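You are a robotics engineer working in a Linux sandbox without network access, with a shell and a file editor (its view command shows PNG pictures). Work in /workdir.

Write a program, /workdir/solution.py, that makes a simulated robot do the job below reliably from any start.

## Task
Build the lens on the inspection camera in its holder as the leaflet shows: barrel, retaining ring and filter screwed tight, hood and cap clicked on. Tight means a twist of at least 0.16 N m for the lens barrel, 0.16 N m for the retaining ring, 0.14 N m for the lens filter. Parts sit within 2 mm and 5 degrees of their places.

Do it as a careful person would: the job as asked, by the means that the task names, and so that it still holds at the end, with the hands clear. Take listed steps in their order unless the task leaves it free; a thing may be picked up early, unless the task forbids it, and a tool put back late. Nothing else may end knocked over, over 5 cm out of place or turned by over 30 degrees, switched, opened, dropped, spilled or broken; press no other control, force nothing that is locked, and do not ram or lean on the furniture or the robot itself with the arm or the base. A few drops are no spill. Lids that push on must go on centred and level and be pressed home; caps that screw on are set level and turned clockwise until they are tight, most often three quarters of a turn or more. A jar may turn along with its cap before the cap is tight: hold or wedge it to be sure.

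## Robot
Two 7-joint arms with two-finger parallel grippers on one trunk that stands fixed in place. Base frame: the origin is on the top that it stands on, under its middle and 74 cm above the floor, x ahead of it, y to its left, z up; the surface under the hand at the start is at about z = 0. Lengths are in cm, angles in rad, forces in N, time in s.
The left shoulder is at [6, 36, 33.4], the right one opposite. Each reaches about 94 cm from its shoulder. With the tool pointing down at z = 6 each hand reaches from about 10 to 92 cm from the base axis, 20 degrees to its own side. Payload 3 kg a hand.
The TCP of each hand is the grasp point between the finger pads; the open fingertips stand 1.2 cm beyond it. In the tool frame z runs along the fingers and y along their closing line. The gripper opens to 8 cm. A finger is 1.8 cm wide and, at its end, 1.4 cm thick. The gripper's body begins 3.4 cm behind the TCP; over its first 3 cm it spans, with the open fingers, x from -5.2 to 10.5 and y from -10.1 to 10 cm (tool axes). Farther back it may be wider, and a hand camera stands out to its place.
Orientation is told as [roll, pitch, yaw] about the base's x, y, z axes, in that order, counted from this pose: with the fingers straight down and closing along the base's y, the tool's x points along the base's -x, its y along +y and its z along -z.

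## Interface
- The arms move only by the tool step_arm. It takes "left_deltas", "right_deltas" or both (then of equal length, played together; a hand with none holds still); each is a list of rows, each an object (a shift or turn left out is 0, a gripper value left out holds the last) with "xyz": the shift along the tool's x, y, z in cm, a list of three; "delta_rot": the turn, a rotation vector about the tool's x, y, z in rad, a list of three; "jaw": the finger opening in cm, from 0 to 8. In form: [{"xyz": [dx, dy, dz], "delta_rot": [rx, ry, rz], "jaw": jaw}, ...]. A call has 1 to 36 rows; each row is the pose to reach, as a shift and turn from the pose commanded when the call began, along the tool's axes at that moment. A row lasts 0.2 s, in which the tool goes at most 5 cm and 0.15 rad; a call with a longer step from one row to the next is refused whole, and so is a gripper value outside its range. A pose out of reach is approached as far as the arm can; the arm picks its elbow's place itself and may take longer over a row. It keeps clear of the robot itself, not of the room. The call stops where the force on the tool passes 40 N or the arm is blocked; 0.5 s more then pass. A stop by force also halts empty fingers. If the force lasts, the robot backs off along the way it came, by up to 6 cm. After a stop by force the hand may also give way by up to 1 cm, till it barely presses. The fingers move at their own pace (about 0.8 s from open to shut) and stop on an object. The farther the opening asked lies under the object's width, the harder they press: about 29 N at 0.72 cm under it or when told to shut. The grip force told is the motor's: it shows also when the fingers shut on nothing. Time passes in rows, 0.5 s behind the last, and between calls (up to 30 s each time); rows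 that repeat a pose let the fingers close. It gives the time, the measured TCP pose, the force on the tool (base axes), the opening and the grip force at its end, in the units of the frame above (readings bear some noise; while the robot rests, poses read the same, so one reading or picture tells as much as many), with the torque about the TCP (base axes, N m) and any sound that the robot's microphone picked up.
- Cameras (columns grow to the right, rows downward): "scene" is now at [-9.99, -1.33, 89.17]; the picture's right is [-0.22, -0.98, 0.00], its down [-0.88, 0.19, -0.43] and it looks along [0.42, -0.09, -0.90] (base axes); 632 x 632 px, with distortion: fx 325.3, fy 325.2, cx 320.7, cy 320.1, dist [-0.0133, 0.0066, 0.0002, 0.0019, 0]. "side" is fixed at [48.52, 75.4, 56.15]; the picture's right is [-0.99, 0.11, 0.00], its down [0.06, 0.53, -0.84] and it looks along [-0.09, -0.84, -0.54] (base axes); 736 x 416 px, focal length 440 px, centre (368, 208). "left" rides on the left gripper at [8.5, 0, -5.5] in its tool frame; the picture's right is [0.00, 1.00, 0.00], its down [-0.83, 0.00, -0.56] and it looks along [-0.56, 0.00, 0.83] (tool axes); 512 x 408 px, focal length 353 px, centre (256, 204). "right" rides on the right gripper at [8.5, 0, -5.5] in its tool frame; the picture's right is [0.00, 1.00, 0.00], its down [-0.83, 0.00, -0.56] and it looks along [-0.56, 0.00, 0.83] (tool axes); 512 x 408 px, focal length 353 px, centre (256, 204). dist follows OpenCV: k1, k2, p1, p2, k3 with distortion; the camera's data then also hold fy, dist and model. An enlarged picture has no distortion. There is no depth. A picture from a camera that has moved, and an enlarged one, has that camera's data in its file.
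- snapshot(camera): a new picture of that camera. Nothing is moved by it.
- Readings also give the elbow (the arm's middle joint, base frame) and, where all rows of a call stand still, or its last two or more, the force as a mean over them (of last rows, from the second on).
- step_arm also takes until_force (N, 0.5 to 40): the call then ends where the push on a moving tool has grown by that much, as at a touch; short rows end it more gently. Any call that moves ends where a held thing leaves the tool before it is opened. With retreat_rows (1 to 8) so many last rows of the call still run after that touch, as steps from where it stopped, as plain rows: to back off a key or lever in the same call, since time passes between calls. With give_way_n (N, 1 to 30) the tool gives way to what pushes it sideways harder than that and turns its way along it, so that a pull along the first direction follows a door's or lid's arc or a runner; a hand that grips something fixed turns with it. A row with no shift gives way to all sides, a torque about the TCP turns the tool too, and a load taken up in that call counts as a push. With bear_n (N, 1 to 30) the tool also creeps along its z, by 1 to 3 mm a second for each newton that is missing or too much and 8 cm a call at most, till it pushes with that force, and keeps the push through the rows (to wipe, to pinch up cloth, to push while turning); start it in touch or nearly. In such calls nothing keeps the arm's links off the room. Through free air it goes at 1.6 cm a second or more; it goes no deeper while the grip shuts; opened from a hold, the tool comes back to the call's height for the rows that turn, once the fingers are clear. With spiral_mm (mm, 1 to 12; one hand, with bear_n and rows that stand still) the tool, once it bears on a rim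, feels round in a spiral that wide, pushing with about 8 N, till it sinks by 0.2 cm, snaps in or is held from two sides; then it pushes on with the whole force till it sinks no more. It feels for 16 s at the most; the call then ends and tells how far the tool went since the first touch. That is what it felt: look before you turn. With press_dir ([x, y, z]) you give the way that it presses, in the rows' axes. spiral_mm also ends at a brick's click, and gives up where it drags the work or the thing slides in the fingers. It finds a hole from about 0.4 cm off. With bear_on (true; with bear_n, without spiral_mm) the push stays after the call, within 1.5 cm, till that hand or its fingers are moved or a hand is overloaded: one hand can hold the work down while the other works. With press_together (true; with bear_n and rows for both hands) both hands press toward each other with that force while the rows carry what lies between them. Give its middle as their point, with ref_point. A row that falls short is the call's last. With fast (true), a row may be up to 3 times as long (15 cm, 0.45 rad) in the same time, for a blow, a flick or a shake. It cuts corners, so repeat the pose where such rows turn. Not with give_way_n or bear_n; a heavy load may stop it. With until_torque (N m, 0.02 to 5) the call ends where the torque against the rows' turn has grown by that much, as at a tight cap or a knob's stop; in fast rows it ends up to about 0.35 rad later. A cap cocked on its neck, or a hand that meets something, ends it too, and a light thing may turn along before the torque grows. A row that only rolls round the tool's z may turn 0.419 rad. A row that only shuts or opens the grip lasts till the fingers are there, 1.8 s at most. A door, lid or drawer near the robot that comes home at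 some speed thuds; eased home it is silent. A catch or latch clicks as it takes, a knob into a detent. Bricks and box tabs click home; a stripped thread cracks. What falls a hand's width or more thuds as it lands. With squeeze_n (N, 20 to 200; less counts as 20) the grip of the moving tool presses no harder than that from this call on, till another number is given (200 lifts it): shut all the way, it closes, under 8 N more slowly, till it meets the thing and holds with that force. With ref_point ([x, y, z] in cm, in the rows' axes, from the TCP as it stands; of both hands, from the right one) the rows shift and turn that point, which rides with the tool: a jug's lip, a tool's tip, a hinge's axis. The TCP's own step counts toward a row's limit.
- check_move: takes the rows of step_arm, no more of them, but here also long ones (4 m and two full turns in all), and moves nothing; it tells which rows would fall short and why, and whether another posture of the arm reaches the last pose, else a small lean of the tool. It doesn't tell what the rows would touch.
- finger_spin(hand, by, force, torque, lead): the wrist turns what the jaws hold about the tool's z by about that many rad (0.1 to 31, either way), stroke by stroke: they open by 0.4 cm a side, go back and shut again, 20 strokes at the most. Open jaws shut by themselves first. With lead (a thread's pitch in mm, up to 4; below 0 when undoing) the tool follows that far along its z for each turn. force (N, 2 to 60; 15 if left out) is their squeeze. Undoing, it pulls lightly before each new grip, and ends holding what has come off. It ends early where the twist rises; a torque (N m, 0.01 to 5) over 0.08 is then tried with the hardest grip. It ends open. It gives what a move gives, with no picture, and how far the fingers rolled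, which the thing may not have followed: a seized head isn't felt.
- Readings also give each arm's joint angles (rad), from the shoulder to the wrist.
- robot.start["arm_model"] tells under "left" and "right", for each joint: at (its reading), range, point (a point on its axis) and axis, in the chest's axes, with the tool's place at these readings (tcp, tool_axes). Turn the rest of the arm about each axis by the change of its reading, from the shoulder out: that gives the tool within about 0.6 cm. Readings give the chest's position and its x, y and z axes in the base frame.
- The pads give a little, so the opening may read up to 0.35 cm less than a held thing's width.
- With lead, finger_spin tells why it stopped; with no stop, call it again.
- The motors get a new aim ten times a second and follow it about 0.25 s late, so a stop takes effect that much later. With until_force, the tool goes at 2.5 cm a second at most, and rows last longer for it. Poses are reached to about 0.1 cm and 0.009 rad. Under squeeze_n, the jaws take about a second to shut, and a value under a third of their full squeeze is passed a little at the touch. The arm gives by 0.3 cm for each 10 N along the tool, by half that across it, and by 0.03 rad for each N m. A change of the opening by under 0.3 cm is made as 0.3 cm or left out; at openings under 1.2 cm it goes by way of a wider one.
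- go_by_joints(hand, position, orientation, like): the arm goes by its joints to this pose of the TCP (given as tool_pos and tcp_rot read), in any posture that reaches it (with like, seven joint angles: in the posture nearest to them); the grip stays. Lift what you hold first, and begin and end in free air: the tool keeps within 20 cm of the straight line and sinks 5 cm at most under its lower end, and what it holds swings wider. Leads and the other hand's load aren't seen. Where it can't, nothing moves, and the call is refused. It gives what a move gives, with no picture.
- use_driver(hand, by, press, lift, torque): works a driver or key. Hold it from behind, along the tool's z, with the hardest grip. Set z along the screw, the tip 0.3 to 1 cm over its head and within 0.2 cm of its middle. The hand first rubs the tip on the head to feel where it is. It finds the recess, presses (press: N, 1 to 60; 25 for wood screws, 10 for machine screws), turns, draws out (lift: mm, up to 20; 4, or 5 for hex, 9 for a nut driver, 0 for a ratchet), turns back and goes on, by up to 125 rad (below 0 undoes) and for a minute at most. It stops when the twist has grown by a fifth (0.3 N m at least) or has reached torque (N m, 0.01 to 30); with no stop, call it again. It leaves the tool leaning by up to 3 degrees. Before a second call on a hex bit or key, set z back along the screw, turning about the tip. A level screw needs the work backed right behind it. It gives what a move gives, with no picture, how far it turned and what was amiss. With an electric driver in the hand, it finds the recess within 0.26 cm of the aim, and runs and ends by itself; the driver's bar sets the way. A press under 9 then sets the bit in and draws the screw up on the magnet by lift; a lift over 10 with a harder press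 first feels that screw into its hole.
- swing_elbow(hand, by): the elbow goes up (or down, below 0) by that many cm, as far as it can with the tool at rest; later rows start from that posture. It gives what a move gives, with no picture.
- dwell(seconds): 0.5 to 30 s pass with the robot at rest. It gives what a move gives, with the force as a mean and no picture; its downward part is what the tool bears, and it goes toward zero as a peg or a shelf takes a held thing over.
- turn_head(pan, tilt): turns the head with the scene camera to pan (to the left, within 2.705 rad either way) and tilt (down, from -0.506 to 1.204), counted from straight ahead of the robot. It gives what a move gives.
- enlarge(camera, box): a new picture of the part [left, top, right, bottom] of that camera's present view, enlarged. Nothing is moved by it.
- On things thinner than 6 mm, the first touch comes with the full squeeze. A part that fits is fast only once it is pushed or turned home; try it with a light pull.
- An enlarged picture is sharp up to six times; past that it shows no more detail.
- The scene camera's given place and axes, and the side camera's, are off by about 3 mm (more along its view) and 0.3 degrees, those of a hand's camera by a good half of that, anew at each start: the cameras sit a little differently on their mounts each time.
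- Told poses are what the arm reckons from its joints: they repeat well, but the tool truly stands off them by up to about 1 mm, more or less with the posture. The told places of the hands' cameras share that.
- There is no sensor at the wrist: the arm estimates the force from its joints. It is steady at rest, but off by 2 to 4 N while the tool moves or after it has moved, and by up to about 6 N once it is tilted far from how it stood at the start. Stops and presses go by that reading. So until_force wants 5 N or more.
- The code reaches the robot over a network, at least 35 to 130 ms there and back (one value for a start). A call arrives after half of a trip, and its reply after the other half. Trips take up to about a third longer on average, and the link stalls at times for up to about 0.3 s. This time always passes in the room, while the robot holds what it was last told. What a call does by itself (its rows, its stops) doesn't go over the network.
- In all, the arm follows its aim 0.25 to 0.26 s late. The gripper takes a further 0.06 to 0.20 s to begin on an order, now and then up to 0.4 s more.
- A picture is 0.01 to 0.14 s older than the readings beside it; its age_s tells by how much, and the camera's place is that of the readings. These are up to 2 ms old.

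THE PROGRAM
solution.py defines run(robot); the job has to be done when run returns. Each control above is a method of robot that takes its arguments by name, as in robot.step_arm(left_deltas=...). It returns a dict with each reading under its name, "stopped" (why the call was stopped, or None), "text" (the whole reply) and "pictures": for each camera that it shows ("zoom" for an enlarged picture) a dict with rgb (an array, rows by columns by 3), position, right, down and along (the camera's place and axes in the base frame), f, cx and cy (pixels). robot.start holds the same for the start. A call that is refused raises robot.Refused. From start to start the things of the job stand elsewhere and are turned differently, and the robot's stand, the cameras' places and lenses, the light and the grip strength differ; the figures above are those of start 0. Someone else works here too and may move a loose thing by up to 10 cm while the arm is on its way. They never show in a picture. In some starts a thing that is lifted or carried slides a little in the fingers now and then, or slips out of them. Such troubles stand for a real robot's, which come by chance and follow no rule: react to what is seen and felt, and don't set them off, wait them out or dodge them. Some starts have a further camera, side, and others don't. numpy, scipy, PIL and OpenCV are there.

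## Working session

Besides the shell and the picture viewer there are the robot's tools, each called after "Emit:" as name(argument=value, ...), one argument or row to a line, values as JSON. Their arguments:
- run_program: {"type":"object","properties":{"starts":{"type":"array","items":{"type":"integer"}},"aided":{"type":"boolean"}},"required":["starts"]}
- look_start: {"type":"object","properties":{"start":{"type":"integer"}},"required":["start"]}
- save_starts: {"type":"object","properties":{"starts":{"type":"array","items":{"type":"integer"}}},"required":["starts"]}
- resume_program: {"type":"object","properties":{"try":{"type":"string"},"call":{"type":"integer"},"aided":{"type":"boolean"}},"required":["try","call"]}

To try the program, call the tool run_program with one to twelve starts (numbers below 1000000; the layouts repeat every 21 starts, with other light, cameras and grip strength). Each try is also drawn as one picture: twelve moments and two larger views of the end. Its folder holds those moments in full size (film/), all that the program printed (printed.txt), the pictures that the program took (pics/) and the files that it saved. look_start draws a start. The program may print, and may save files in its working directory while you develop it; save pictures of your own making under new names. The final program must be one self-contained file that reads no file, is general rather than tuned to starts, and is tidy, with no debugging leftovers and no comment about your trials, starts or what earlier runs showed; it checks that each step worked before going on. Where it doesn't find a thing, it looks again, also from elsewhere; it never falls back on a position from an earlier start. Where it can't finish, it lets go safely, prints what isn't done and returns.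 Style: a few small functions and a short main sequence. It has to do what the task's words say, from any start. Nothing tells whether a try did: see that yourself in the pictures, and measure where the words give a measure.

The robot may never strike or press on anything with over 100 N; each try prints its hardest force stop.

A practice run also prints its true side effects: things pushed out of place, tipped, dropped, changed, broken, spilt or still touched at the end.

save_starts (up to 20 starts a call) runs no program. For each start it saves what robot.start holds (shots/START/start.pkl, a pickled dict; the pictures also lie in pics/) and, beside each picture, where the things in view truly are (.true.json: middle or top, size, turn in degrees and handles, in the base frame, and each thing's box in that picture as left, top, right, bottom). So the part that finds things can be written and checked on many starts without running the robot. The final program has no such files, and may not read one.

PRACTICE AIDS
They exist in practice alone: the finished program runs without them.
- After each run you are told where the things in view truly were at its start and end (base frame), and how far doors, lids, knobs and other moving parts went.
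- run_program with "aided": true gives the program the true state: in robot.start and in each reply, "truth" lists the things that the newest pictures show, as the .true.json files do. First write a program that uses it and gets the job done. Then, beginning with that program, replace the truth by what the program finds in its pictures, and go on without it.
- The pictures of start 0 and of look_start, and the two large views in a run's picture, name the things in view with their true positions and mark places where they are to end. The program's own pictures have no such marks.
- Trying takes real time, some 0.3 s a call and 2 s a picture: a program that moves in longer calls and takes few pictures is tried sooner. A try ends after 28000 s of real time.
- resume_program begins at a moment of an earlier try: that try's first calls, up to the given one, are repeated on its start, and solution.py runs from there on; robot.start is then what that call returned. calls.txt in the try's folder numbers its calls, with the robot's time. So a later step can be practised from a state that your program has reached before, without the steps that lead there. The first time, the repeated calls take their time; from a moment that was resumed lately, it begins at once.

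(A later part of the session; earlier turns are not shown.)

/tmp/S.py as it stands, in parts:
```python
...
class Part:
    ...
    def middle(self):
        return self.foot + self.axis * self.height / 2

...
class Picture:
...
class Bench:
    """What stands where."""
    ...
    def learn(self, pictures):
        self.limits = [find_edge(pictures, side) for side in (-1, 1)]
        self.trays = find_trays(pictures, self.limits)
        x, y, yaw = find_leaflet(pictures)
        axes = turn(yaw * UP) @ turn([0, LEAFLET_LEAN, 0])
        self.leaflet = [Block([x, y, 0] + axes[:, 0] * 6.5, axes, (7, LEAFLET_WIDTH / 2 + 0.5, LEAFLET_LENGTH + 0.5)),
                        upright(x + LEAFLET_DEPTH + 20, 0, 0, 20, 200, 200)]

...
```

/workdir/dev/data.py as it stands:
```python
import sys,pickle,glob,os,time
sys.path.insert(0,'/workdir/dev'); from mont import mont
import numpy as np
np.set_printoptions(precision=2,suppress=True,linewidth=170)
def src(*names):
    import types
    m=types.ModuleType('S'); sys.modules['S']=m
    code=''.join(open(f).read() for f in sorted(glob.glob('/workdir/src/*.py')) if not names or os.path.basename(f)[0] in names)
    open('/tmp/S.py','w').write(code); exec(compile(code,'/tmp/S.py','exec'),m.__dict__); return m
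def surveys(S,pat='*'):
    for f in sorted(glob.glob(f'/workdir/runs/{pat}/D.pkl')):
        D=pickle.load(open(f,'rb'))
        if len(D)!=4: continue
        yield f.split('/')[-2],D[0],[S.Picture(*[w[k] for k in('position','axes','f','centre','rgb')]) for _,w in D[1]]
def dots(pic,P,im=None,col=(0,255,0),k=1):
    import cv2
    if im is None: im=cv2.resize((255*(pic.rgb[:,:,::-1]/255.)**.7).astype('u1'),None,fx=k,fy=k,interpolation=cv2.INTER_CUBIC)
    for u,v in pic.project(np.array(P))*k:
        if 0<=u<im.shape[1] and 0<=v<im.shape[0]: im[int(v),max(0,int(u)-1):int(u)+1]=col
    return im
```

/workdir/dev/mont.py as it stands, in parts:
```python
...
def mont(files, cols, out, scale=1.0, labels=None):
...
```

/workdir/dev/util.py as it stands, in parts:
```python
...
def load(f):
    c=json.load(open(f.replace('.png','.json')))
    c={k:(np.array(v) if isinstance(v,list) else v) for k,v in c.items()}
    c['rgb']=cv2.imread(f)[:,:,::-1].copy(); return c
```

Emit:
run_program(
  starts=[3,4,6,7,9,11,12,14,15,16,17,18],
  aided=true,
)

```text
start 3: the program ran to its end; ended at 147 s after 164 calls; force stops 0; side effects: none; picture: runs/014_start3/film.png
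truly, at the start (base frame, cm): rear lens cell middle [50.2, 36.2, 0.7], turned -101.0 degrees; short spacer middle [43.3, 5.2, 0.6], turned -111.0 degrees; second lens cell middle [18.7, 5.4, 0.8], turned 57.0 degrees; aperture stop middle [40.8, 50.2, 0.7], turned -17.0 degrees; third lens cell middle [25.6, 36.5, 1.5], turned 4.0 degrees; long spacer middle [26.8, 21.1, 1.7], turned 158.0 degrees; front lens cell middle [35.5, 19.8, 1.6], turned 114.0 degrees; iris ring middle [26.1, -15.0, 1.5], turned 150.0 degrees; scale ring middle [8.3, -20.7, 0.6], turned -92.0 degrees; focus ring middle [37.3, -41.2, 1.8], turned 179.0 degrees; lens barrel middle [38.3, -29.3, 3.0], turned -92.0 degrees; retaining ring middle [35.4, -8.4, 1.8], turned 63.0 degrees; lens filter middle [30.3, -24.4, 1.5], turned 14.0 degrees; lens hood middle [37.9, -19.0, 2.1], turned 98.0 degrees; dust cap middle [18.8, 20.8, 0.7], turned -147.0 degrees; leaflet middle [59.2, 3.0, 13.3], turned -85.0 degrees
truly, at the end (base frame, cm): rear lens cell middle [50.2, 36.2, 0.7], turned -101.0 degrees; short spacer middle [43.3, 5.2, 0.6], turned -111.0 degrees; second lens cell middle [18.7, 5.4, 0.8], turned 57.0 degrees; aperture stop middle [40.8, 50.2, 0.7], turned -17.0 degrees; third lens cell middle [25.6, 36.5, 1.5], turned 4.0 degrees; long spacer middle [26.8, 21.1, 1.7], turned 158.0 degrees; front lens cell middle [35.5, 19.8, 1.6], turned 114.0 degrees; iris ring middle [26.1, -15.0, 1.5], turned 150.0 degrees; scale ring middle [8.3, -20.7, 0.6], turned -92.0 degrees; focus ring middle [37.3, -41.2, 1.8], turned 179.0 degrees; lens barrel middle [38.3, -29.3, 3.0], turned -92.0 degrees; retaining ring middle [35.4, -8.4, 1.8], turned 63.0 degrees; lens filter middle [30.3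, -24.4, 1.5], turned 14.0 degrees; lens hood middle [37.9, -19.0, 2.1], turned 98.0 degrees; dust cap middle [18.8, 20.8, 0.7], turned -147.0 degrees; kit tray middle [32.0, 31.2, 0.9], turned -90.0 degrees

start 4: the program ran to its end; ended at 145 s after 153 calls; force stops 0; side effects: none; picture: runs/014_start4/film.png
truly, at the start (base frame, cm): rear lens cell middle [28.6, 42.8, 0.7], turned 123.0 degrees; short spacer middle [24.8, 18.7, 1.4], turned -74.0 degrees; second lens cell middle [55.3, 30.4, 0.8], turned -1.0 degrees; aperture stop middle [55.6, 24.0, 0.7], turned -75.0 degrees; third lens cell middle [40.3, -4.5, 0.7], turned 88.0 degrees; long spacer middle [7.8, 11.0, 0.9], turned 160.0 degrees; front lens cell middle [31.3, 21.2, 1.6], turned -90.0 degrees; iris ring middle [12.5, -11.8, 0.7], turned 50.0 degrees; scale ring middle [41.3, -50.3, 0.6], turned 79.0 degrees; focus ring middle [37.5, -33.0, 2.6], turned -84.0 degrees; lens barrel middle [50.9, -30.8, 2.2], turned 40.0 degrees; retaining ring middle [30.5, -14.5, 1.8], turned -135.0 degrees; lens filter middle [27.2, -28.6, 1.5], turned 101.0 degrees; lens hood middle [21.4, -4.1, 1.3], turned -129.0 degrees; dust cap middle [38.6, 8.5, 1.5], turned 2.0 degrees; leaflet middle [57.9, -2.6, 13.3], turned -92.0 degrees
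truly, at the end (base frame, cm): rear lens cell middle [28.6, 42.8, 0.7], turned 123.0 degrees; short spacer middle [24.8, 18.7, 1.4], turned -74.0 degrees; second lens cell middle [55.3, 30.4, 0.8], turned -1.0 degrees; aperture stop middle [55.6, 24.0, 0.7], turned -75.0 degrees; third lens cell middle [40.3, -4.5, 0.7], turned 88.0 degrees; long spacer middle [7.8, 11.0, 0.9], turned 160.0 degrees; front lens cell middle [31.3, 21.2, 1.6], turned -90.0 degrees; iris ring middle [12.5, -11.8, 0.7], turned 50.0 degrees; scale ring middle [41.3, -50.3, 0.6], turned 79.0 degrees; focus ring middle [37.5, -33.0, 2.6], turned -84.0 degrees; lens barrel middle [50.9, -30.8, 2.2], turned 40.0 degrees; retaining ring middle [30.5, -14.5, 1.8], turned -135.0 degrees; lens filter middle [27.2, -28.6, 1.5], turned 101.0 degrees; lens hood middle [21.4, -4.1, 1.3], turned -129.0 degrees; dust cap middle [38.6, 8.5, 1.5], turned 2.0 degrees; kit tray middle [32.0, 21.2, 0.9], turned -90.0 degrees

start 6: the program ran to its end; ended at 137 s after 160 calls; force stops 0; side effects: none; picture: runs/014_start6/film.png
truly, at the start (base frame, cm): rear lens cell middle [41.7, 51.6, 0.7], turned 137.0 degrees; short spacer middle [49.6, 38.2, 0.6], turned 164.0 degrees; second lens cell middle [36.9, 27.8, 1.6], turned -56.0 degrees; aperture stop middle [45.2, 23.7, 0.7], turned -3.0 degrees; third lens cell middle [10.5, 9.6, 0.7], turned -72.0 degrees; long spacer middle [19.6, 43.6, 0.9], turned -157.0 degrees; front lens cell middle [26.1, 22.4, 1.6], turned 146.0 degrees; iris ring middle [7.9, -18.8, 0.7], turned 2.0 degrees; scale ring middle [39.7, -31.7, 1.4], turned 179.0 degrees; focus ring middle [37.8, -22.0, 2.6], turned -128.0 degrees; lens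 barrel middle [39.2, -6.7, 3.0], turned 57.0 degrees; retaining ring middle [43.3, 5.4, 1.0], turned -172.0 degrees; lens filter middle [31.7, -5.7, 1.5], turned 2.0 degrees; lens hood middle [18.2, -8.2, 1.3], turned 173.0 degrees; dust cap middle [20.8, 8.6, 0.7], turned -53.0 degrees; leaflet middle [59.5, -1.1, 13.3], turned -89.0 degrees
truly, at the end (base frame, cm): rear lens cell middle [41.7, 51.6, 0.7], turned 137.0 degrees; short spacer middle [49.6, 38.2, 0.6], turned 164.0 degrees; second lens cell middle [36.9, 27.8, 1.6], turned -56.0 degrees; aperture stop middle [45.2, 23.7, 0.7], turned -3.0 degrees; third lens cell middle [10.5, 9.6, 0.7], turned -72.0 degrees; long spacer middle [19.6, 43.6, 0.9], turned -157.0 degrees; front lens cell middle [26.1, 22.4, 1.6], turned 146.0 degrees; iris ring middle [7.9, -18.8, 0.7], turned 2.0 degrees; scale ring middle [39.7, -31.7, 1.4], turned 179.0 degrees; focus ring middle [37.8, -22.0, 2.6], turned -128.0 degrees; lens barrel middle [39.2, -6.7, 3.0], turned 57.0 degrees; retaining ring middle [43.3, 5.4, 1.0], turned -172.0 degrees; lens filter middle [31.7, -5.7, 1.5], turned 2.0 degrees; lens hood middle [18.2, -8.2, 1.3], turned 173.0 degrees; dust cap middle [20.8, 8.6, 0.7], turned -53.0 degrees; kit tray middle [32.0, 31.2, 0.9], turned -90.0 degrees

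start 7: the program ran to its end; ended at 132 s after 154 calls; force stops 0; side effects: none; picture: runs/014_start7/film.png
truly, at the start (base frame, cm): rear lens cell middle [19.7, 27.7, 0.7], turned -43.0 degrees; short spacer middle [42.0, 0.8, 0.6], turned -67.0 degrees; second lens cell middle [39.4, 23.0, 1.6], turned 85.0 degrees; aperture stop middle [44.1, 39.2, 0.7], turned 152.0 degrees; third lens cell middle [34.9, 16.6, 1.5], turned 36.0 degrees; long spacer middle [27.9, 43.5, 0.9], turned 91.0 degrees; front lens cell middle [28.4, 9.7, 1.6], turned -26.0 degrees; iris ring middle [28.6, -28.9, 1.5], turned 25.0 degrees; scale ring middle [25.4, -47.3, 0.6], turned -106.0 degrees; focus ring middle [34.1, -39.7, 2.6], turned 74.0 degrees; lens barrel middle [38.7, -51.0, 2.2], turned 20.0 degrees; retaining ring middle [19.9, -2.1, 1.0], turned -26.0 degrees; lens filter middle [15.4, -26.1, 0.7], turned -124.0 degrees; lens hood middle [37.8, -19.8, 2.1], turned 27.0 degrees; dust cap middle [8.4, 9.4, 0.7], turned 70.0 degrees; leaflet middle [59.3, -12.8, 13.3], turned -96.0 degrees
truly, at the end (base frame, cm): rear lens cell middle [19.7, 27.7, 0.7], turned -43.0 degrees; short spacer middle [42.0, 0.8, 0.6], turned -67.0 degrees; second lens cell middle [39.4, 23.0, 1.6], turned 85.0 degrees; aperture stop middle [44.1, 39.2, 0.7], turned 152.0 degrees; third lens cell middle [34.9, 16.6, 1.5], turned 36.0 degrees; long spacer middle [27.9, 43.5, 0.9], turned 91.0 degrees; front lens cell middle [28.4, 9.7, 1.6], turned -26.0 degrees; iris ring middle [28.6, -28.9, 1.5], turned 25.0 degrees; scale ring middle [25.4, -47.3, 0.6], turned -106.0 degrees; focus ring middle [34.1, -39.7, 2.6], turned 74.0 degrees; lens barrel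 middle [38.7, -51.0, 2.2], turned 20.0 degrees; retaining ring middle [19.9, -2.1, 1.0], turned -26.0 degrees; lens filter middle [15.4, -26.1, 0.7], turned -124.0 degrees; lens hood middle [37.8, -19.8, 2.1], turned 27.0 degrees; dust cap middle [8.4, 9.4, 0.7], turned 70.0 degrees; kit tray middle [32.0, 21.2, 0.9], turned -90.0 degrees

start 9: the program ran to its end; ended at 145 s after 154 calls; force stops 0; side effects: none; picture: runs/014_start9/film.png
truly, at the start (base frame, cm): rear lens cell middle [46.4, 8.0, 0.7], turned 73.0 degrees; short spacer middle [44.9, 42.3, 1.4], turned -142.0 degrees; second lens cell middle [17.7, 42.2, 0.8], turned 56.0 degrees; aperture stop middle [28.3, 32.2, 1.5], turned -144.0 degrees; third lens cell middle [33.8, 42.4, 1.5], turned 74.0 degrees; long spacer middle [34.3, 17.3, 1.7], turned 56.0 degrees; front lens cell middle [47.6, 30.1, 0.8], turned -24.0 degrees; iris ring middle [19.0, -2.0, 0.7], turned 8.0 degrees; scale ring middle [27.8, -29.0, 1.4], turned -90.0 degrees; focus ring middle [36.2, -26.1, 2.6], turned 176.0 degrees; lens barrel middle [28.9, -40.8, 2.2], turned -19.0 degrees; retaining ring middle [13.0, -14.7, 1.0], turned 87.0 degrees; lens filter middle [47.2, -23.0, 0.7], turned -4.0 degrees; lens hood middle [37.8, -7.5, 2.1], turned -166.0 degrees; dust cap middle [18.5, 7.3, 0.7], turned 32.0 degrees; kit tray middle [35.1, 30.7, 0.9], turned -99.0 degrees
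truly, at the end (base frame, cm): rear lens cell middle [46.4, 8.0, 0.7], turned 73.0 degrees; short spacer middle [44.9, 42.3, 1.4], turned -142.0 degrees; second lens cell middle [17.7, 42.2, 0.8], turned 56.0 degrees; aperture stop middle [28.3, 32.2, 1.5], turned -144.0 degrees; third lens cell middle [33.8, 42.4, 1.5], turned 74.0 degrees; long spacer middle [34.3, 17.3, 1.7], turned 56.0 degrees; front lens cell middle [47.6, 30.1, 0.8], turned -24.0 degrees; iris ring middle [19.0, -2.0, 0.7], turned 8.0 degrees; scale ring middle [27.8, -29.0, 1.4], turned -90.0 degrees; focus ring middle [36.2, -26.1, 2.6], turned 176.0 degrees; lens barrel middle [28.9, -40.8, 2.2], turned -19.0 degrees; lens filter middle [47.2, -23.0, 0.7], turned -4.0 degrees; lens hood middle [37.8, -7.5, 2.1], turned -166.0 degrees; dust cap middle [18.5, 7.3, 0.7], turned 32.0 degrees; kit tray middle [35.1, 30.7, 0.9], turned -99.0 degrees; inspection camera middle [30.8, 7.2, 3.0], turned -90.0 degrees

start 11: the program ran to its end; ended at 138 s after 163 calls; force stops 0; side effects: none; picture: runs/014_start11/film.png
truly, at the start (base frame, cm): rear lens cell middle [30.1, 39.6, 0.7], turned 176.0 degrees; short spacer middle [22.9, -4.9, 0.6], turned 171.0 degrees; second lens cell middle [24.6, 34.5, 1.6], turned 104.0 degrees; aperture stop middle [35.9, 19.6, 1.5], turned 56.0 degrees; third lens cell middle [39.1, 27.6, 1.5], turned -5.0 degrees; long spacer middle [5.0, 14.3, 0.9], turned -19.0 degrees; front lens cell middle [50.2, 32.1, 0.8], turned -10.0 degrees; iris ring middle [21.5, -24.6, 0.7], turned 153.0 degrees; scale ring middle [31.7, -44.8, 1.4], turned -133.0 degrees; focus ring middle [40.1, -17.7, 2.6], turned 161.0 degrees; lens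 barrel middle [39.9, -27.3, 3.0], turned -125.0 degrees; retaining ring middle [29.8, -23.9, 1.8], turned 173.0 degrees; lens filter middle [22.7, -37.4, 0.7], turned 50.0 degrees; lens hood middle [39.9, -3.8, 1.3], turned 103.0 degrees; dust cap middle [30.1, 11.0, 1.5], turned 116.0 degrees; leaflet middle [60.5, -10.5, 13.3], turned -91.0 degrees
truly, at the end (base frame, cm): rear lens cell middle [30.1, 39.6, 0.7], turned 176.0 degrees; short spacer middle [22.9, -4.9, 0.6], turned 171.0 degrees; second lens cell middle [24.6, 34.5, 1.6], turned 104.0 degrees; aperture stop middle [35.9, 19.6, 1.5], turned 56.0 degrees; third lens cell middle [39.1, 27.6, 1.5], turned -5.0 degrees; long spacer middle [5.0, 14.3, 0.9], turned -19.0 degrees; front lens cell middle [50.2, 32.1, 0.8], turned -10.0 degrees; iris ring middle [21.5, -24.6, 0.7], turned 153.0 degrees; scale ring middle [31.7, -44.8, 1.4], turned -133.0 degrees; focus ring middle [40.1, -17.7, 2.6], turned 161.0 degrees; lens barrel middle [39.9, -27.3, 3.0], turned -125.0 degrees; retaining ring middle [29.8, -23.9, 1.8], turned 173.0 degrees; lens filter middle [22.7, -37.4, 0.7], turned 50.0 degrees; lens hood middle [39.9, -3.8, 1.3], turned 103.0 degrees; dust cap middle [30.1, 11.0, 1.5], turned 116.0 degrees; kit tray middle [32.0, 21.2, 0.9], turned -90.0 degrees

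start 12: the program ran to its end; ended at 135 s after 161 calls; force stops 0; side effects: none; picture: runs/014_start12/film.png
truly, at the start (base frame, cm): rear lens cell middle [33.6, 34.5, 1.5], turned -69.0 degrees; short spacer middle [9.5, 21.4, 0.6], turned 78.0 degrees; second lens cell middle [25.5, 52.6, 0.8], turned -154.0 degrees; aperture stop middle [49.7, 35.4, 0.7], turned -31.0 degrees; third lens cell middle [26.6, 40.2, 1.5], turned -87.0 degrees; long spacer middle [48.8, 47.4, 0.9], turned 14.0 degrees; front lens cell middle [25.2, 32.6, 1.6], turned 8.0 degrees; iris ring middle [40.7, 8.7, 0.7], turned -38.0 degrees; scale ring middle [34.7, -15.8, 1.4], turned 176.0 degrees; focus ring middle [25.0, -5.2, 2.6], turned -105.0 degrees; lens barrel middle [36.3, -29.3, 2.9], turned -160.0 degrees; retaining ring middle [48.3, -19.7, 1.0], turned 73.0 degrees; lens filter middle [11.3, -20.8, 0.7], turned 170.0 degrees; lens hood middle [36.8, -7.9, 2.1], turned -113.0 degrees; dust cap middle [14.8, 4.9, 0.7], turned 151.0 degrees; leaflet middle [57.4, 8.1, 13.3], turned -92.0 degrees
truly, at the end (base frame, cm): rear lens cell middle [33.6, 34.5, 1.5], turned -69.0 degrees; short spacer middle [9.5, 21.4, 0.6], turned 78.0 degrees; second lens cell middle [25.5, 52.6, 0.8], turned -154.0 degrees; aperture stop middle [49.7, 35.4, 0.7], turned -31.0 degrees; third lens cell middle [26.6, 40.2, 1.5], turned -87.0 degrees; long spacer middle [48.8, 47.4, 0.9], turned 14.0 degrees; front lens cell middle [25.2, 32.6, 1.6], turned 8.0 degrees; iris ring middle [40.7, 8.7, 0.7], turned -38.0 degrees; scale ring middle [34.7, -15.8, 1.4], turned 176.0 degrees; lens barrel middle [36.3, -29.3, 2.9], turned -160.0 degrees; retaining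 ring middle [48.3, -19.7, 1.0], turned 73.0 degrees; lens filter middle [11.3, -20.8, 0.7], turned 170.0 degrees; lens hood middle [36.8, -7.9, 2.1], turned -113.0 degrees; kit tray middle [32.0, 31.2, 0.9], turned -90.0 degrees; inspection camera middle [30.8, 7.2, 3.0], turned -90.0 degrees; leaflet middle [57.4, 8.1, 13.3], turned -92.0 degrees

start 14: the program ran to its end; ended at 110 s after 115 calls; force stops 0; side effects: none; picture: runs/014_start14/film.png
truly, at the start (base frame, cm): rear lens cell middle [39.2, 26.1, 1.5], turned -145.0 degrees; short spacer middle [5.6, 18.1, 0.6], turned -50.0 degrees; second lens cell middle [25.2, 13.9, 1.6], turned 102.0 degrees; aperture stop middle [17.9, -6.4, 0.7], turned -13.0 degrees; third lens cell middle [26.3, 45.3, 0.7], turned -62.0 degrees; long spacer middle [47.2, 28.1, 0.9], turned 50.0 degrees; front lens cell middle [34.3, 16.7, 1.6], turned -155.0 degrees; iris ring middle [18.8, -44.1, 0.7], turned -176.0 degrees; scale ring middle [49.3, -37.6, 0.6], turned 32.0 degrees; focus ring middle [40.5, -0.9, 1.8], turned -100.0 degrees; lens barrel middle [15.5, -19.6, 2.1], turned -169.0 degrees; retaining ring middle [10.3, -16.7, 1.0], turned -101.0 degrees; lens filter middle [26.7, -36.5, 1.5], turned 71.0 degrees; lens hood middle [38.9, -18.8, 2.1], turned 66.0 degrees; dust cap middle [36.5, 32.8, 1.5], turned -179.0 degrees; leaflet middle [60.2, -1.7, 13.3], turned -92.0 degrees
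truly, at the end (base frame, cm): rear lens cell middle [39.2, 26.1, 1.5], turned -145.0 degrees; short spacer middle [5.6, 18.1, 0.6], turned -50.0 degrees; second lens cell middle [25.2, 13.9, 1.6], turned 102.0 degrees; aperture stop middle [17.9, -6.4, 0.7], turned -13.0 degrees; third lens cell middle [26.3, 45.3, 0.7], turned -62.0 degrees; long spacer middle [47.2, 28.1, 0.9], turned 50.0 degrees; front lens cell middle [34.3, 16.7, 1.6], turned -155.0 degrees; iris ring middle [18.8, -44.1, 0.7], turned -176.0 degrees; scale ring middle [49.3, -37.6, 0.6], turned 32.0 degrees; focus ring middle [40.5, -0.9, 1.8], turned -100.0 degrees; lens barrel middle [15.5, -19.6, 2.1], turned -169.0 degrees; retaining ring middle [10.3, -16.7, 1.0], turned -101.0 degrees; lens filter middle [26.7, -36.5, 1.5], turned 71.0 degrees; lens hood middle [38.9, -18.8, 2.1], turned 66.0 degrees; dust cap middle [36.5, 32.8, 1.5], turned -179.0 degrees; kit tray middle [32.0, 21.2, 0.9], turned -90.0 degrees
no way to viewpoint right 27 11 0 0
no way to viewpoint right 29 11 0 20
no way to viewpoint right 29 11 0 42
no way to viewpoint right 29 34 0 42
no way to viewpoint right 29 34 0 20
no way to viewpoint right 27 34 0 0
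no way to viewpoint right 33 24 80 0

start 15: the program ran to its end; ended at 138 s after 154 calls; force stops 0; side effects: none; picture: runs/014_start15/film.png
truly, at the start (base frame, cm): rear lens cell middle [37.9, 18.7, 1.5], turned 43.0 degrees; short spacer middle [26.8, -2.5, 1.4], turned 5.0 degrees; second lens cell middle [46.9, 29.1, 0.8], turned 118.0 degrees; aperture stop middle [46.1, 4.6, 0.7], turned 111.0 degrees; third lens cell middle [17.0, -8.5, 0.7], turned -94.0 degrees; long spacer middle [26.6, 21.8, 1.7], turned 81.0 degrees; front lens cell middle [8.6, 19.9, 0.8], turned 69.0 degrees; iris ring middle [47.1, -36.6, 0.7], turned -65.0 degrees; scale ring middle [35.9, -62.1, 0.6], turned 171.0 degrees; focus ring middle [41.4, -11.8, 1.8], turned 154.0 degrees; lens barrel middle [17.4, -21.0, 2.2], turned -113.0 degrees; retaining ring middle [32.2, -41.9, 1.8], turned 49.0 degrees; lens filter middle [52.0, -47.4, 0.7], turned -179.0 degrees; lens hood middle [25.6, -32.0, 2.1], turned -65.0 degrees; dust cap middle [12.9, 3.1, 0.7], turned -140.0 degrees; leaflet middle [60.6, -7.6, 13.3], turned -93.0 degrees
truly, at the end (base frame, cm): rear lens cell middle [37.9, 18.7, 1.5], turned 43.0 degrees; short spacer middle [26.8, -2.5, 1.4], turned 5.0 degrees; second lens cell middle [46.9, 29.1, 0.8], turned 118.0 degrees; aperture stop middle [46.1, 4.6, 0.7], turned 111.0 degrees; third lens cell middle [17.0, -8.5, 0.7], turned -94.0 degrees; long spacer middle [26.6, 21.8, 1.7], turned 81.0 degrees; front lens cell middle [8.6, 19.9, 0.8], turned 69.0 degrees; iris ring middle [47.1, -36.6, 0.7], turned -65.0 degrees; scale ring middle [35.9, -62.1, 0.6], turned 171.0 degrees; focus ring middle [41.4, -11.8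, 1.8], turned 154.0 degrees; lens barrel middle [17.4, -21.0, 2.2], turned -113.0 degrees; retaining ring middle [32.2, -41.9, 1.8], turned 49.0 degrees; lens filter middle [52.0, -47.4, 0.7], turned -179.0 degrees; lens hood middle [25.6, -32.0, 2.1], turned -65.0 degrees; dust cap middle [12.9, 3.1, 0.7], turned -140.0 degrees; kit tray middle [32.0, 11.2, 0.9], turned -90.0 degrees

start 16: the program ran to its end; ended at 139 s after 154 calls; force stops 0; side effects: none; picture: runs/014_start16/film.png
truly, at the start (base frame, cm): rear lens cell middle [43.6, 1.1, 0.7], turned -100.0 degrees; short spacer middle [34.5, 30.4, 1.4], turned -127.0 degrees; second lens cell middle [26.7, 40.3, 1.6], turned 10.0 degrees; aperture stop middle [41.7, 8.4, 0.7], turned -125.0 degrees; third lens cell middle [22.0, 31.1, 1.5], turned -145.0 degrees; long spacer middle [53.7, 26.5, 0.9], turned -15.0 degrees; front lens cell middle [13.9, 5.0, 0.8], turned -25.0 degrees; iris ring middle [23.2, -17.2, 1.5], turned -147.0 degrees; scale ring middle [12.6, -11.6, 0.6], turned 174.0 degrees; focus ring middle [33.3, -28.3, 2.6], turned 5.0 degrees; lens barrel middle [55.2, -29.8, 2.2], turned 52.0 degrees; retaining ring middle [20.9, 5.7, 1.0], turned 16.0 degrees; lens filter middle [31.3, -5.7, 1.5], turned 26.0 degrees; lens hood middle [30.2, -13.2, 2.1], turned -81.0 degrees; dust cap middle [33.7, 46.9, 1.5], turned 50.0 degrees; leaflet middle [58.5, -1.2, 13.3], turned -91.0 degrees
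truly, at the end (base frame, cm): rear lens cell middle [43.6, 1.1, 0.7], turned -100.0 degrees; short spacer middle [34.5, 30.4, 1.4], turned -127.0 degrees; second lens cell middle [26.7, 40.3, 1.6], turned 10.0 degrees; aperture stop middle [41.7, 8.4, 0.7], turned -125.0 degrees; third lens cell middle [22.0, 31.1, 1.5], turned -145.0 degrees; long spacer middle [53.7, 26.5, 0.9], turned -15.0 degrees; front lens cell middle [13.9, 5.0, 0.8], turned -25.0 degrees; iris ring middle [23.2, -17.2, 1.5], turned -147.0 degrees; scale ring middle [12.6, -11.6, 0.6], turned 174.0 degrees; focus ring middle [33.3, -28.3, 2.6], turned 5.0 degrees; lens barrel middle [55.2, -29.8, 2.2], turned 52.0 degrees; retaining ring middle [20.9, 5.7, 1.0], turned 16.0 degrees; lens filter middle [31.3, -5.7, 1.5], turned 26.0 degrees; lens hood middle [30.2, -13.2, 2.1], turned -81.0 degrees; dust cap middle [33.7, 46.9, 1.5], turned 50.0 degrees; kit tray middle [29.3, 34.9, 0.9], turned -90.0 degrees

start 17: the program ran to its end; ended at 135 s after 158 calls; force stops 0; side effects: none; picture: runs/014_start17/film.png
truly, at the start (base frame, cm): rear lens cell middle [35.6, 36.8, 0.7], turned 101.0 degrees; short spacer middle [19.4, -11.8, 0.6], turned -113.0 degrees; second lens cell middle [27.1, 29.8, 1.6], turned 97.0 degrees; aperture stop middle [48.9, 24.3, 0.7], turned 35.0 degrees; third lens cell middle [24.1, -5.9, 0.7], turned -178.0 degrees; long spacer middle [25.6, 20.9, 1.7], turned 135.0 degrees; front lens cell middle [14.0, 14.9, 0.8], turned 35.0 degrees; iris ring middle [27.3, -53.1, 0.7], turned -111.0 degrees; scale ring middle [10.0, -20.8, 0.6], turned -165.0 degrees; focus ring middle [44.1, -8.8, 1.8], turned 168.0 degrees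; lens barrel middle [41.7, -41.6, 3.0], turned 80.0 degrees; retaining ring middle [30.6, -30.1, 1.8], turned 42.0 degrees; lens filter middle [28.3, -39.5, 1.5], turned -55.0 degrees; lens hood middle [39.5, -23.3, 2.1], turned -68.0 degrees; dust cap middle [32.5, 4.1, 1.5], turned -161.0 degrees; leaflet middle [60.5, -7.2, 13.3], turned -88.0 degrees
truly, at the end (base frame, cm): rear lens cell middle [35.6, 36.8, 0.7], turned 101.0 degrees; short spacer middle [19.4, -11.8, 0.6], turned -113.0 degrees; second lens cell middle [27.1, 29.8, 1.6], turned 97.0 degrees; aperture stop middle [48.9, 24.3, 0.7], turned 35.0 degrees; third lens cell middle [24.1, -5.9, 0.7], turned -178.0 degrees; long spacer middle [25.6, 20.9, 1.7], turned 135.0 degrees; front lens cell middle [14.0, 14.9, 0.8], turned 35.0 degrees; iris ring middle [27.3, -53.1, 0.7], turned -111.0 degrees; scale ring middle [10.0, -20.8, 0.6], turned -165.0 degrees; focus ring middle [44.1, -8.8, 1.8], turned 168.0 degrees; lens barrel middle [41.7, -41.6, 3.0], turned 80.0 degrees; retaining ring middle [30.6, -30.1, 1.8], turned 42.0 degrees; lens filter middle [28.3, -39.5, 1.5], turned -55.0 degrees; lens hood middle [39.5, -23.3, 2.1], turned -68.0 degrees; dust cap middle [32.5, 4.1, 1.5], turned -161.0 degrees; kit tray middle [32.0, 16.2, 0.9], turned -90.0 degrees

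start 18: the program ran to its end; ended at 134 s after 156 calls; force stops 0; side effects: none; picture: runs/014_start18/film.png
truly, at the start (base frame, cm): rear lens cell middle [24.3, 25.7, 1.5], turned 144.0 degrees; short spacer middle [32.7, 26.0, 1.4], turned -142.0 degrees; second lens cell middle [31.4, 49.4, 0.8], turned 95.0 degrees; aperture stop middle [33.8, 31.9, 1.5], turned 25.0 degrees; third lens cell middle [13.6, 20.8, 0.7], turned -47.0 degrees; long spacer middle [48.3, 29.2, 0.9], turned -139.0 degrees; front lens cell middle [17.2, 8.4, 0.8], turned -149.0 degrees; iris ring middle [38.4, -45.9, 0.7], turned 177.0 degrees; scale ring middle [39.1, -9.9, 1.4], turned -102.0 degrees; focus ring middle [36.8, -30.6, 2.6], turned 52.0 degrees; lens barrel middle [14.5, -5.4, 2.2], turned -88.0 degrees; retaining ring middle [40.4, -1.8, 1.0], turned -142.0 degrees; lens filter middle [25.5, -33.7, 1.5], turned 142.0 degrees; lens hood middle [45.6, -38.0, 1.3], turned -77.0 degrees; dust cap middle [36.2, 15.4, 1.5], turned -90.0 degrees; leaflet middle [56.2, -7.2, 13.3], turned -88.0 degrees
truly, at the end (base frame, cm): rear lens cell middle [24.3, 25.7, 1.5], turned 144.0 degrees; short spacer middle [32.7, 26.0, 1.4], turned -142.0 degrees; second lens cell middle [31.4, 49.4, 0.8], turned 95.0 degrees; aperture stop middle [33.8, 31.9, 1.5], turned 25.0 degrees; third lens cell middle [13.6, 20.8, 0.7], turned -47.0 degrees; long spacer middle [48.3, 29.2, 0.9], turned -139.0 degrees; front lens cell middle [17.2, 8.4, 0.8], turned -149.0 degrees; iris ring middle [38.4, -45.9, 0.7], turned 177.0 degrees; scale ring middle [39.1, -9.9, 1.4], turned -102.0 degrees; focus ring middle [36.8, -30.6, 2.6], turned 52.0 degrees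; lens barrel middle [14.5, -5.4, 2.2], turned -88.0 degrees; retaining ring middle [40.4, -1.8, 1.0], turned -142.0 degrees; lens filter middle [25.5, -33.7, 1.5], turned 142.0 degrees; lens hood middle [45.6, -38.0, 1.3], turned -77.0 degrees; dust cap middle [36.2, 15.4, 1.5], turned -90.0 degrees; kit tray middle [32.0, 26.2, 0.9], turned -90.0 degrees
```

Emit:
run_program(
  starts=[19,20],
  aided=true,
)

```text
start 19: the program ran to its end; ended at 149 s after 163 calls; force stops 0; side effects: none; picture: runs/015_start19/film.png
truly, at the start (base frame, cm): rear lens cell middle [37.3, 2.2, 0.7], turned 57.0 degrees; short spacer middle [36.3, 17.8, 1.4], turned -18.0 degrees; second lens cell middle [44.9, 47.8, 0.8], turned 46.0 degrees; aperture stop middle [18.5, 28.3, 0.7], turned -3.0 degrees; third lens cell middle [44.3, 29.5, 0.7], turned 0.0 degrees; long spacer middle [44.3, 20.2, 0.9], turned 5.0 degrees; front lens cell middle [54.9, 35.3, 0.8], turned 99.0 degrees; iris ring middle [45.6, 0.4, 0.7], turned 15.0 degrees; scale ring middle [25.6, -19.7, 1.4], turned 148.0 degrees; focus ring middle [51.0, -19.2, 1.8], turned -160.0 degrees; lens barrel middle [37.8, -46.2, 2.2], turned 140.0 degrees; retaining ring middle [14.5, -0.1, 1.0], turned -161.0 degrees; lens filter middle [15.6, -17.2, 0.7], turned 175.0 degrees; lens hood middle [28.9, -32.4, 2.1], turned -119.0 degrees; dust cap middle [26.7, 29.3, 1.5], turned 23.0 degrees; leaflet middle [60.5, 7.4, 13.3], turned -90.0 degrees
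truly, at the end (base frame, cm): rear lens cell middle [37.3, 2.2, 0.7], turned 57.0 degrees; short spacer middle [36.3, 17.8, 1.4], turned -18.0 degrees; second lens cell middle [44.9, 47.8, 0.8], turned 46.0 degrees; aperture stop middle [18.5, 28.3, 0.7], turned -3.0 degrees; third lens cell middle [44.3, 29.5, 0.7], turned 0.0 degrees; long spacer middle [44.3, 20.2, 0.9], turned 5.0 degrees; front lens cell middle [54.9, 35.3, 0.8], turned 99.0 degrees; iris ring middle [45.6, 0.4, 0.7], turned 15.0 degrees; scale ring middle [25.6, -19.7, 1.4], turned 148.0 degrees; focus ring middle [51.0, -19.2, 1.8], turned -160.0 degrees; lens barrel middle [37.8, -46.2, 2.2], turned 140.0 degrees; retaining ring middle [14.5, -0.1, 1.0], turned -161.0 degrees; lens filter middle [15.6, -17.2, 0.7], turned 175.0 degrees; lens hood middle [28.9, -32.4, 2.1], turned -119.0 degrees; dust cap middle [26.7, 29.3, 1.5], turned 23.0 degrees; kit tray middle [32.0, 26.2, 0.9], turned -90.0 degrees

start 20: the program ran to its end; ended at 138 s after 159 calls; force stops 0; side effects: none; picture: runs/015_start20/film.png
truly, at the start (base frame, cm): rear lens cell middle [43.6, 15.5, 0.7], turned 80.0 degrees; short spacer middle [14.6, 26.0, 0.6], turned 35.0 degrees; second lens cell middle [23.0, 36.4, 0.8], turned -112.0 degrees; aperture stop middle [25.8, 16.1, 1.5], turned 67.0 degrees; third lens cell middle [41.8, 34.9, 0.7], turned 69.0 degrees; long spacer middle [24.8, 23.7, 1.7], turned -115.0 degrees; front lens cell middle [19.6, 12.7, 1.6], turned -14.0 degrees; iris ring middle [23.4, -35.2, 1.5], turned 113.0 degrees; scale ring middle [29.4, -58.6, 0.6], turned 21.0 degrees; focus ring middle [23.4, -22.3, 2.6], turned 2.0 degrees; lens barrel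 middle [47.2, -42.2, 2.2], turned -97.0 degrees; retaining ring middle [14.3, -9.0, 1.0], turned 179.0 degrees; lens filter middle [35.5, -7.0, 0.7], turned -68.0 degrees; lens hood middle [29.0, -43.9, 2.1], turned -109.0 degrees; dust cap middle [31.2, 5.4, 1.5], turned -90.0 degrees; leaflet middle [52.0, -14.5, 13.3], turned -87.0 degrees
truly, at the end (base frame, cm): rear lens cell middle [43.6, 15.5, 0.7], turned 80.0 degrees; short spacer middle [14.6, 26.0, 0.6], turned 35.0 degrees; second lens cell middle [23.0, 36.4, 0.8], turned -112.0 degrees; aperture stop middle [25.8, 16.1, 1.5], turned 67.0 degrees; third lens cell middle [41.8, 34.9, 0.7], turned 69.0 degrees; long spacer middle [24.8, 23.7, 1.7], turned -115.0 degrees; front lens cell middle [19.6, 12.7, 1.6], turned -14.0 degrees; iris ring middle [23.4, -35.2, 1.5], turned 113.0 degrees; scale ring middle [29.4, -58.6, 0.6], turned 21.0 degrees; focus ring middle [23.4, -22.3, 2.6], turned 2.0 degrees; lens barrel middle [47.2, -42.2, 2.2], turned -97.0 degrees; retaining ring middle [14.3, -9.0, 1.0], turned 179.0 degrees; lens filter middle [35.5, -7.0, 0.7], turned -68.0 degrees; lens hood middle [29.0, -43.9, 2.1], turned -109.0 degrees; dust cap middle [31.2, 5.4, 1.5], turned -90.0 degrees; leaflet middle [52.0, -14.5, 13.3], turned -87.0 degrees
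```

```bash
cd /workdir && cat > dev/t15.py <<'EOF'
from fake import *
import cv2
S=src()
for f in sorted(glob.glob('runs/01[345]_*/D.pkl')):
    T,W,Z,_=pickle.load(open(f,'rb')); b=S.Bench(); b.learn([S.Picture(**w) for _,w in W]); print(f,np.array(b.limits),np.diff(b.limits),b.leaflet[0].middle,[np.r_[t.middle[:2],2*np.array(t.half[:2])] for t in b.trays])
    if 'start14' in f: mont([w['rgb'][:,:,::-1] for _,w in W],5,'out/a.png',.6)
EOF
python3 dev/t15.py
```

```text
runs/013_start0/D.pkl [-73.3   46.05] [119.35] [ 57.01 -10.97  -2.9 ] [array([ 32.09, -37.11,  34.77,  20.77]), array([31.97, 11.22, 32.94, 20.66])]
runs/013_start1/D.pkl [-53.05  65.55] [118.6] [55.81  3.91 -2.9 ] [array([ 32.21, -17.2 ,  20.59,  34.6 ]), array([31.96, 30.83, 20.66, 32.94])]
runs/013_start10/D.pkl [-63.05  55.8 ] [118.85] [51.41  0.37 -2.9 ] [array([ 31.96, -27.21,  20.92,  35.  ]), array([31.91, 21.11, 32.79, 20.78])]
runs/013_start2/D.pkl [-53.3   66.05] [119.35] [54.79  1.42 -2.9 ] [array([ 33.58, -17.98,  34.88,  20.79]), array([32.  , 31.32, 20.61, 32.76])]
runs/013_start5/D.pkl [-53.3   66.05] [119.35] [51.21  8.23 -2.9 ] [array([ 27.18, -17.3 ,  20.96,  35.2 ]), array([27.02, 31.48, 20.66, 32.77])]
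runs/013_start8/D.pkl [-72.8  46.3] [119.1] [ 56.62 -16.52  -2.9 ] [array([ 34.88, -40.66,  20.88,  34.86]), array([32.09, 11.3 , 20.82, 32.8 ])]
runs/014_start11/D.pkl [-63.05  55.55] [118.6] [ 57.22 -10.72  -2.9 ] [array([ 35.21, -31.07,  20.78,  34.67]), array([32.27, 20.99, 32.99, 20.73])]
runs/014_start12/D.pkl [-53.3  66.3] [119.6] [53.81  8.37 -2.9 ] [array([32.08, 31.38, 32.96, 20.83]), array([ 31.91, -17.3 ,  34.79,  20.86])]
runs/014_start14/D.pkl [-44.55  55.8 ] [100.35] [56.81 -1.29 -2.9 ] [array([32.  , 21.41, 20.6 , 32.95]), array([ 32.05, -27.1 ,  34.79,  20.71])]
runs/014_start15/D.pkl [-72.55  46.3 ] [118.85] [57.01 -7.29 -2.9 ] [array([31.91, 11.33, 20.78, 32.86]), array([ 31.88, -37.21,  20.83,  34.62])]
runs/014_start16/D.pkl [-53.55  65.3 ] [118.85] [54.62 -1.32 -2.9 ] [array([29.08, 34.5 , 32.79, 20.52]), array([ 26.26, -17.5 ,  20.82,  34.8 ])]
runs/014_start17/D.pkl [-68.3   50.55] [118.85] [57.21 -7.37 -2.9 ] [array([ 35.74, -33.57,  34.83,  20.86]), array([32.02, 16.02, 32.55, 20.56])]
runs/014_start18/D.pkl [-58.05  60.3 ] [118.35] [52.41 -7.63 -2.9 ] [array([ 31.81, -22.43,  20.59,  34.55]), array([31.94, 26.02, 20.29, 32.56])]
runs/014_start3/D.pkl [-53.55  65.8 ] [119.35] [55.79  2.38 -2.9 ] [array([ 32.03, -17.51,  34.78,  20.65]), array([32.06, 31.1 , 32.8 , 20.87])]
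runs/014_start4/D.pkl [-63.3  55.8] [119.1] [54.21 -2.37 -2.9 ] [array([31.91, 21.2 , 32.98, 20.83]), array([ 32.02, -27.21,  34.98,  20.94])]
runs/014_start6/D.pkl [-53.3  65.3] [118.6] [56.01 -1.23 -2.9 ] [array([ 35.24, -18.03,  35.01,  20.69]), array([31.87, 31.1 , 20.46, 32.39])]
runs/014_start7/D.pkl [-63.05  55.8 ] [118.85] [ 55.58 -12.44  -2.9 ] [array([ 31.77, -27.24,  34.64,  20.68]), array([31.87, 21.12, 20.76, 32.84])]
runs/014_start9/D.pkl [-53.3   66.05] [119.35] [57.61  4.37 -2.9 ] [array([35.2 , 30.9 , 32.78, 20.78]), array([ 32.02, -17.41,  34.64,  20.67])]
runs/015_start19/D.pkl [-58.3   61.05] [119.35] [57.22  7.54 -2.9 ] [array([32.1 , 26.3 , 20.79, 32.8 ]), array([ 31.92, -22.15,  34.87,  20.72])]
runs/015_start20/D.pkl [-67.55  50.8 ] [118.35] [ 48.41 -14.71  -2.9 ] [array([ 28.05, -31.97,  20.5 ,  34.6 ]), array([27.11, 16.1 , 20.74, 33.2 ])]
```

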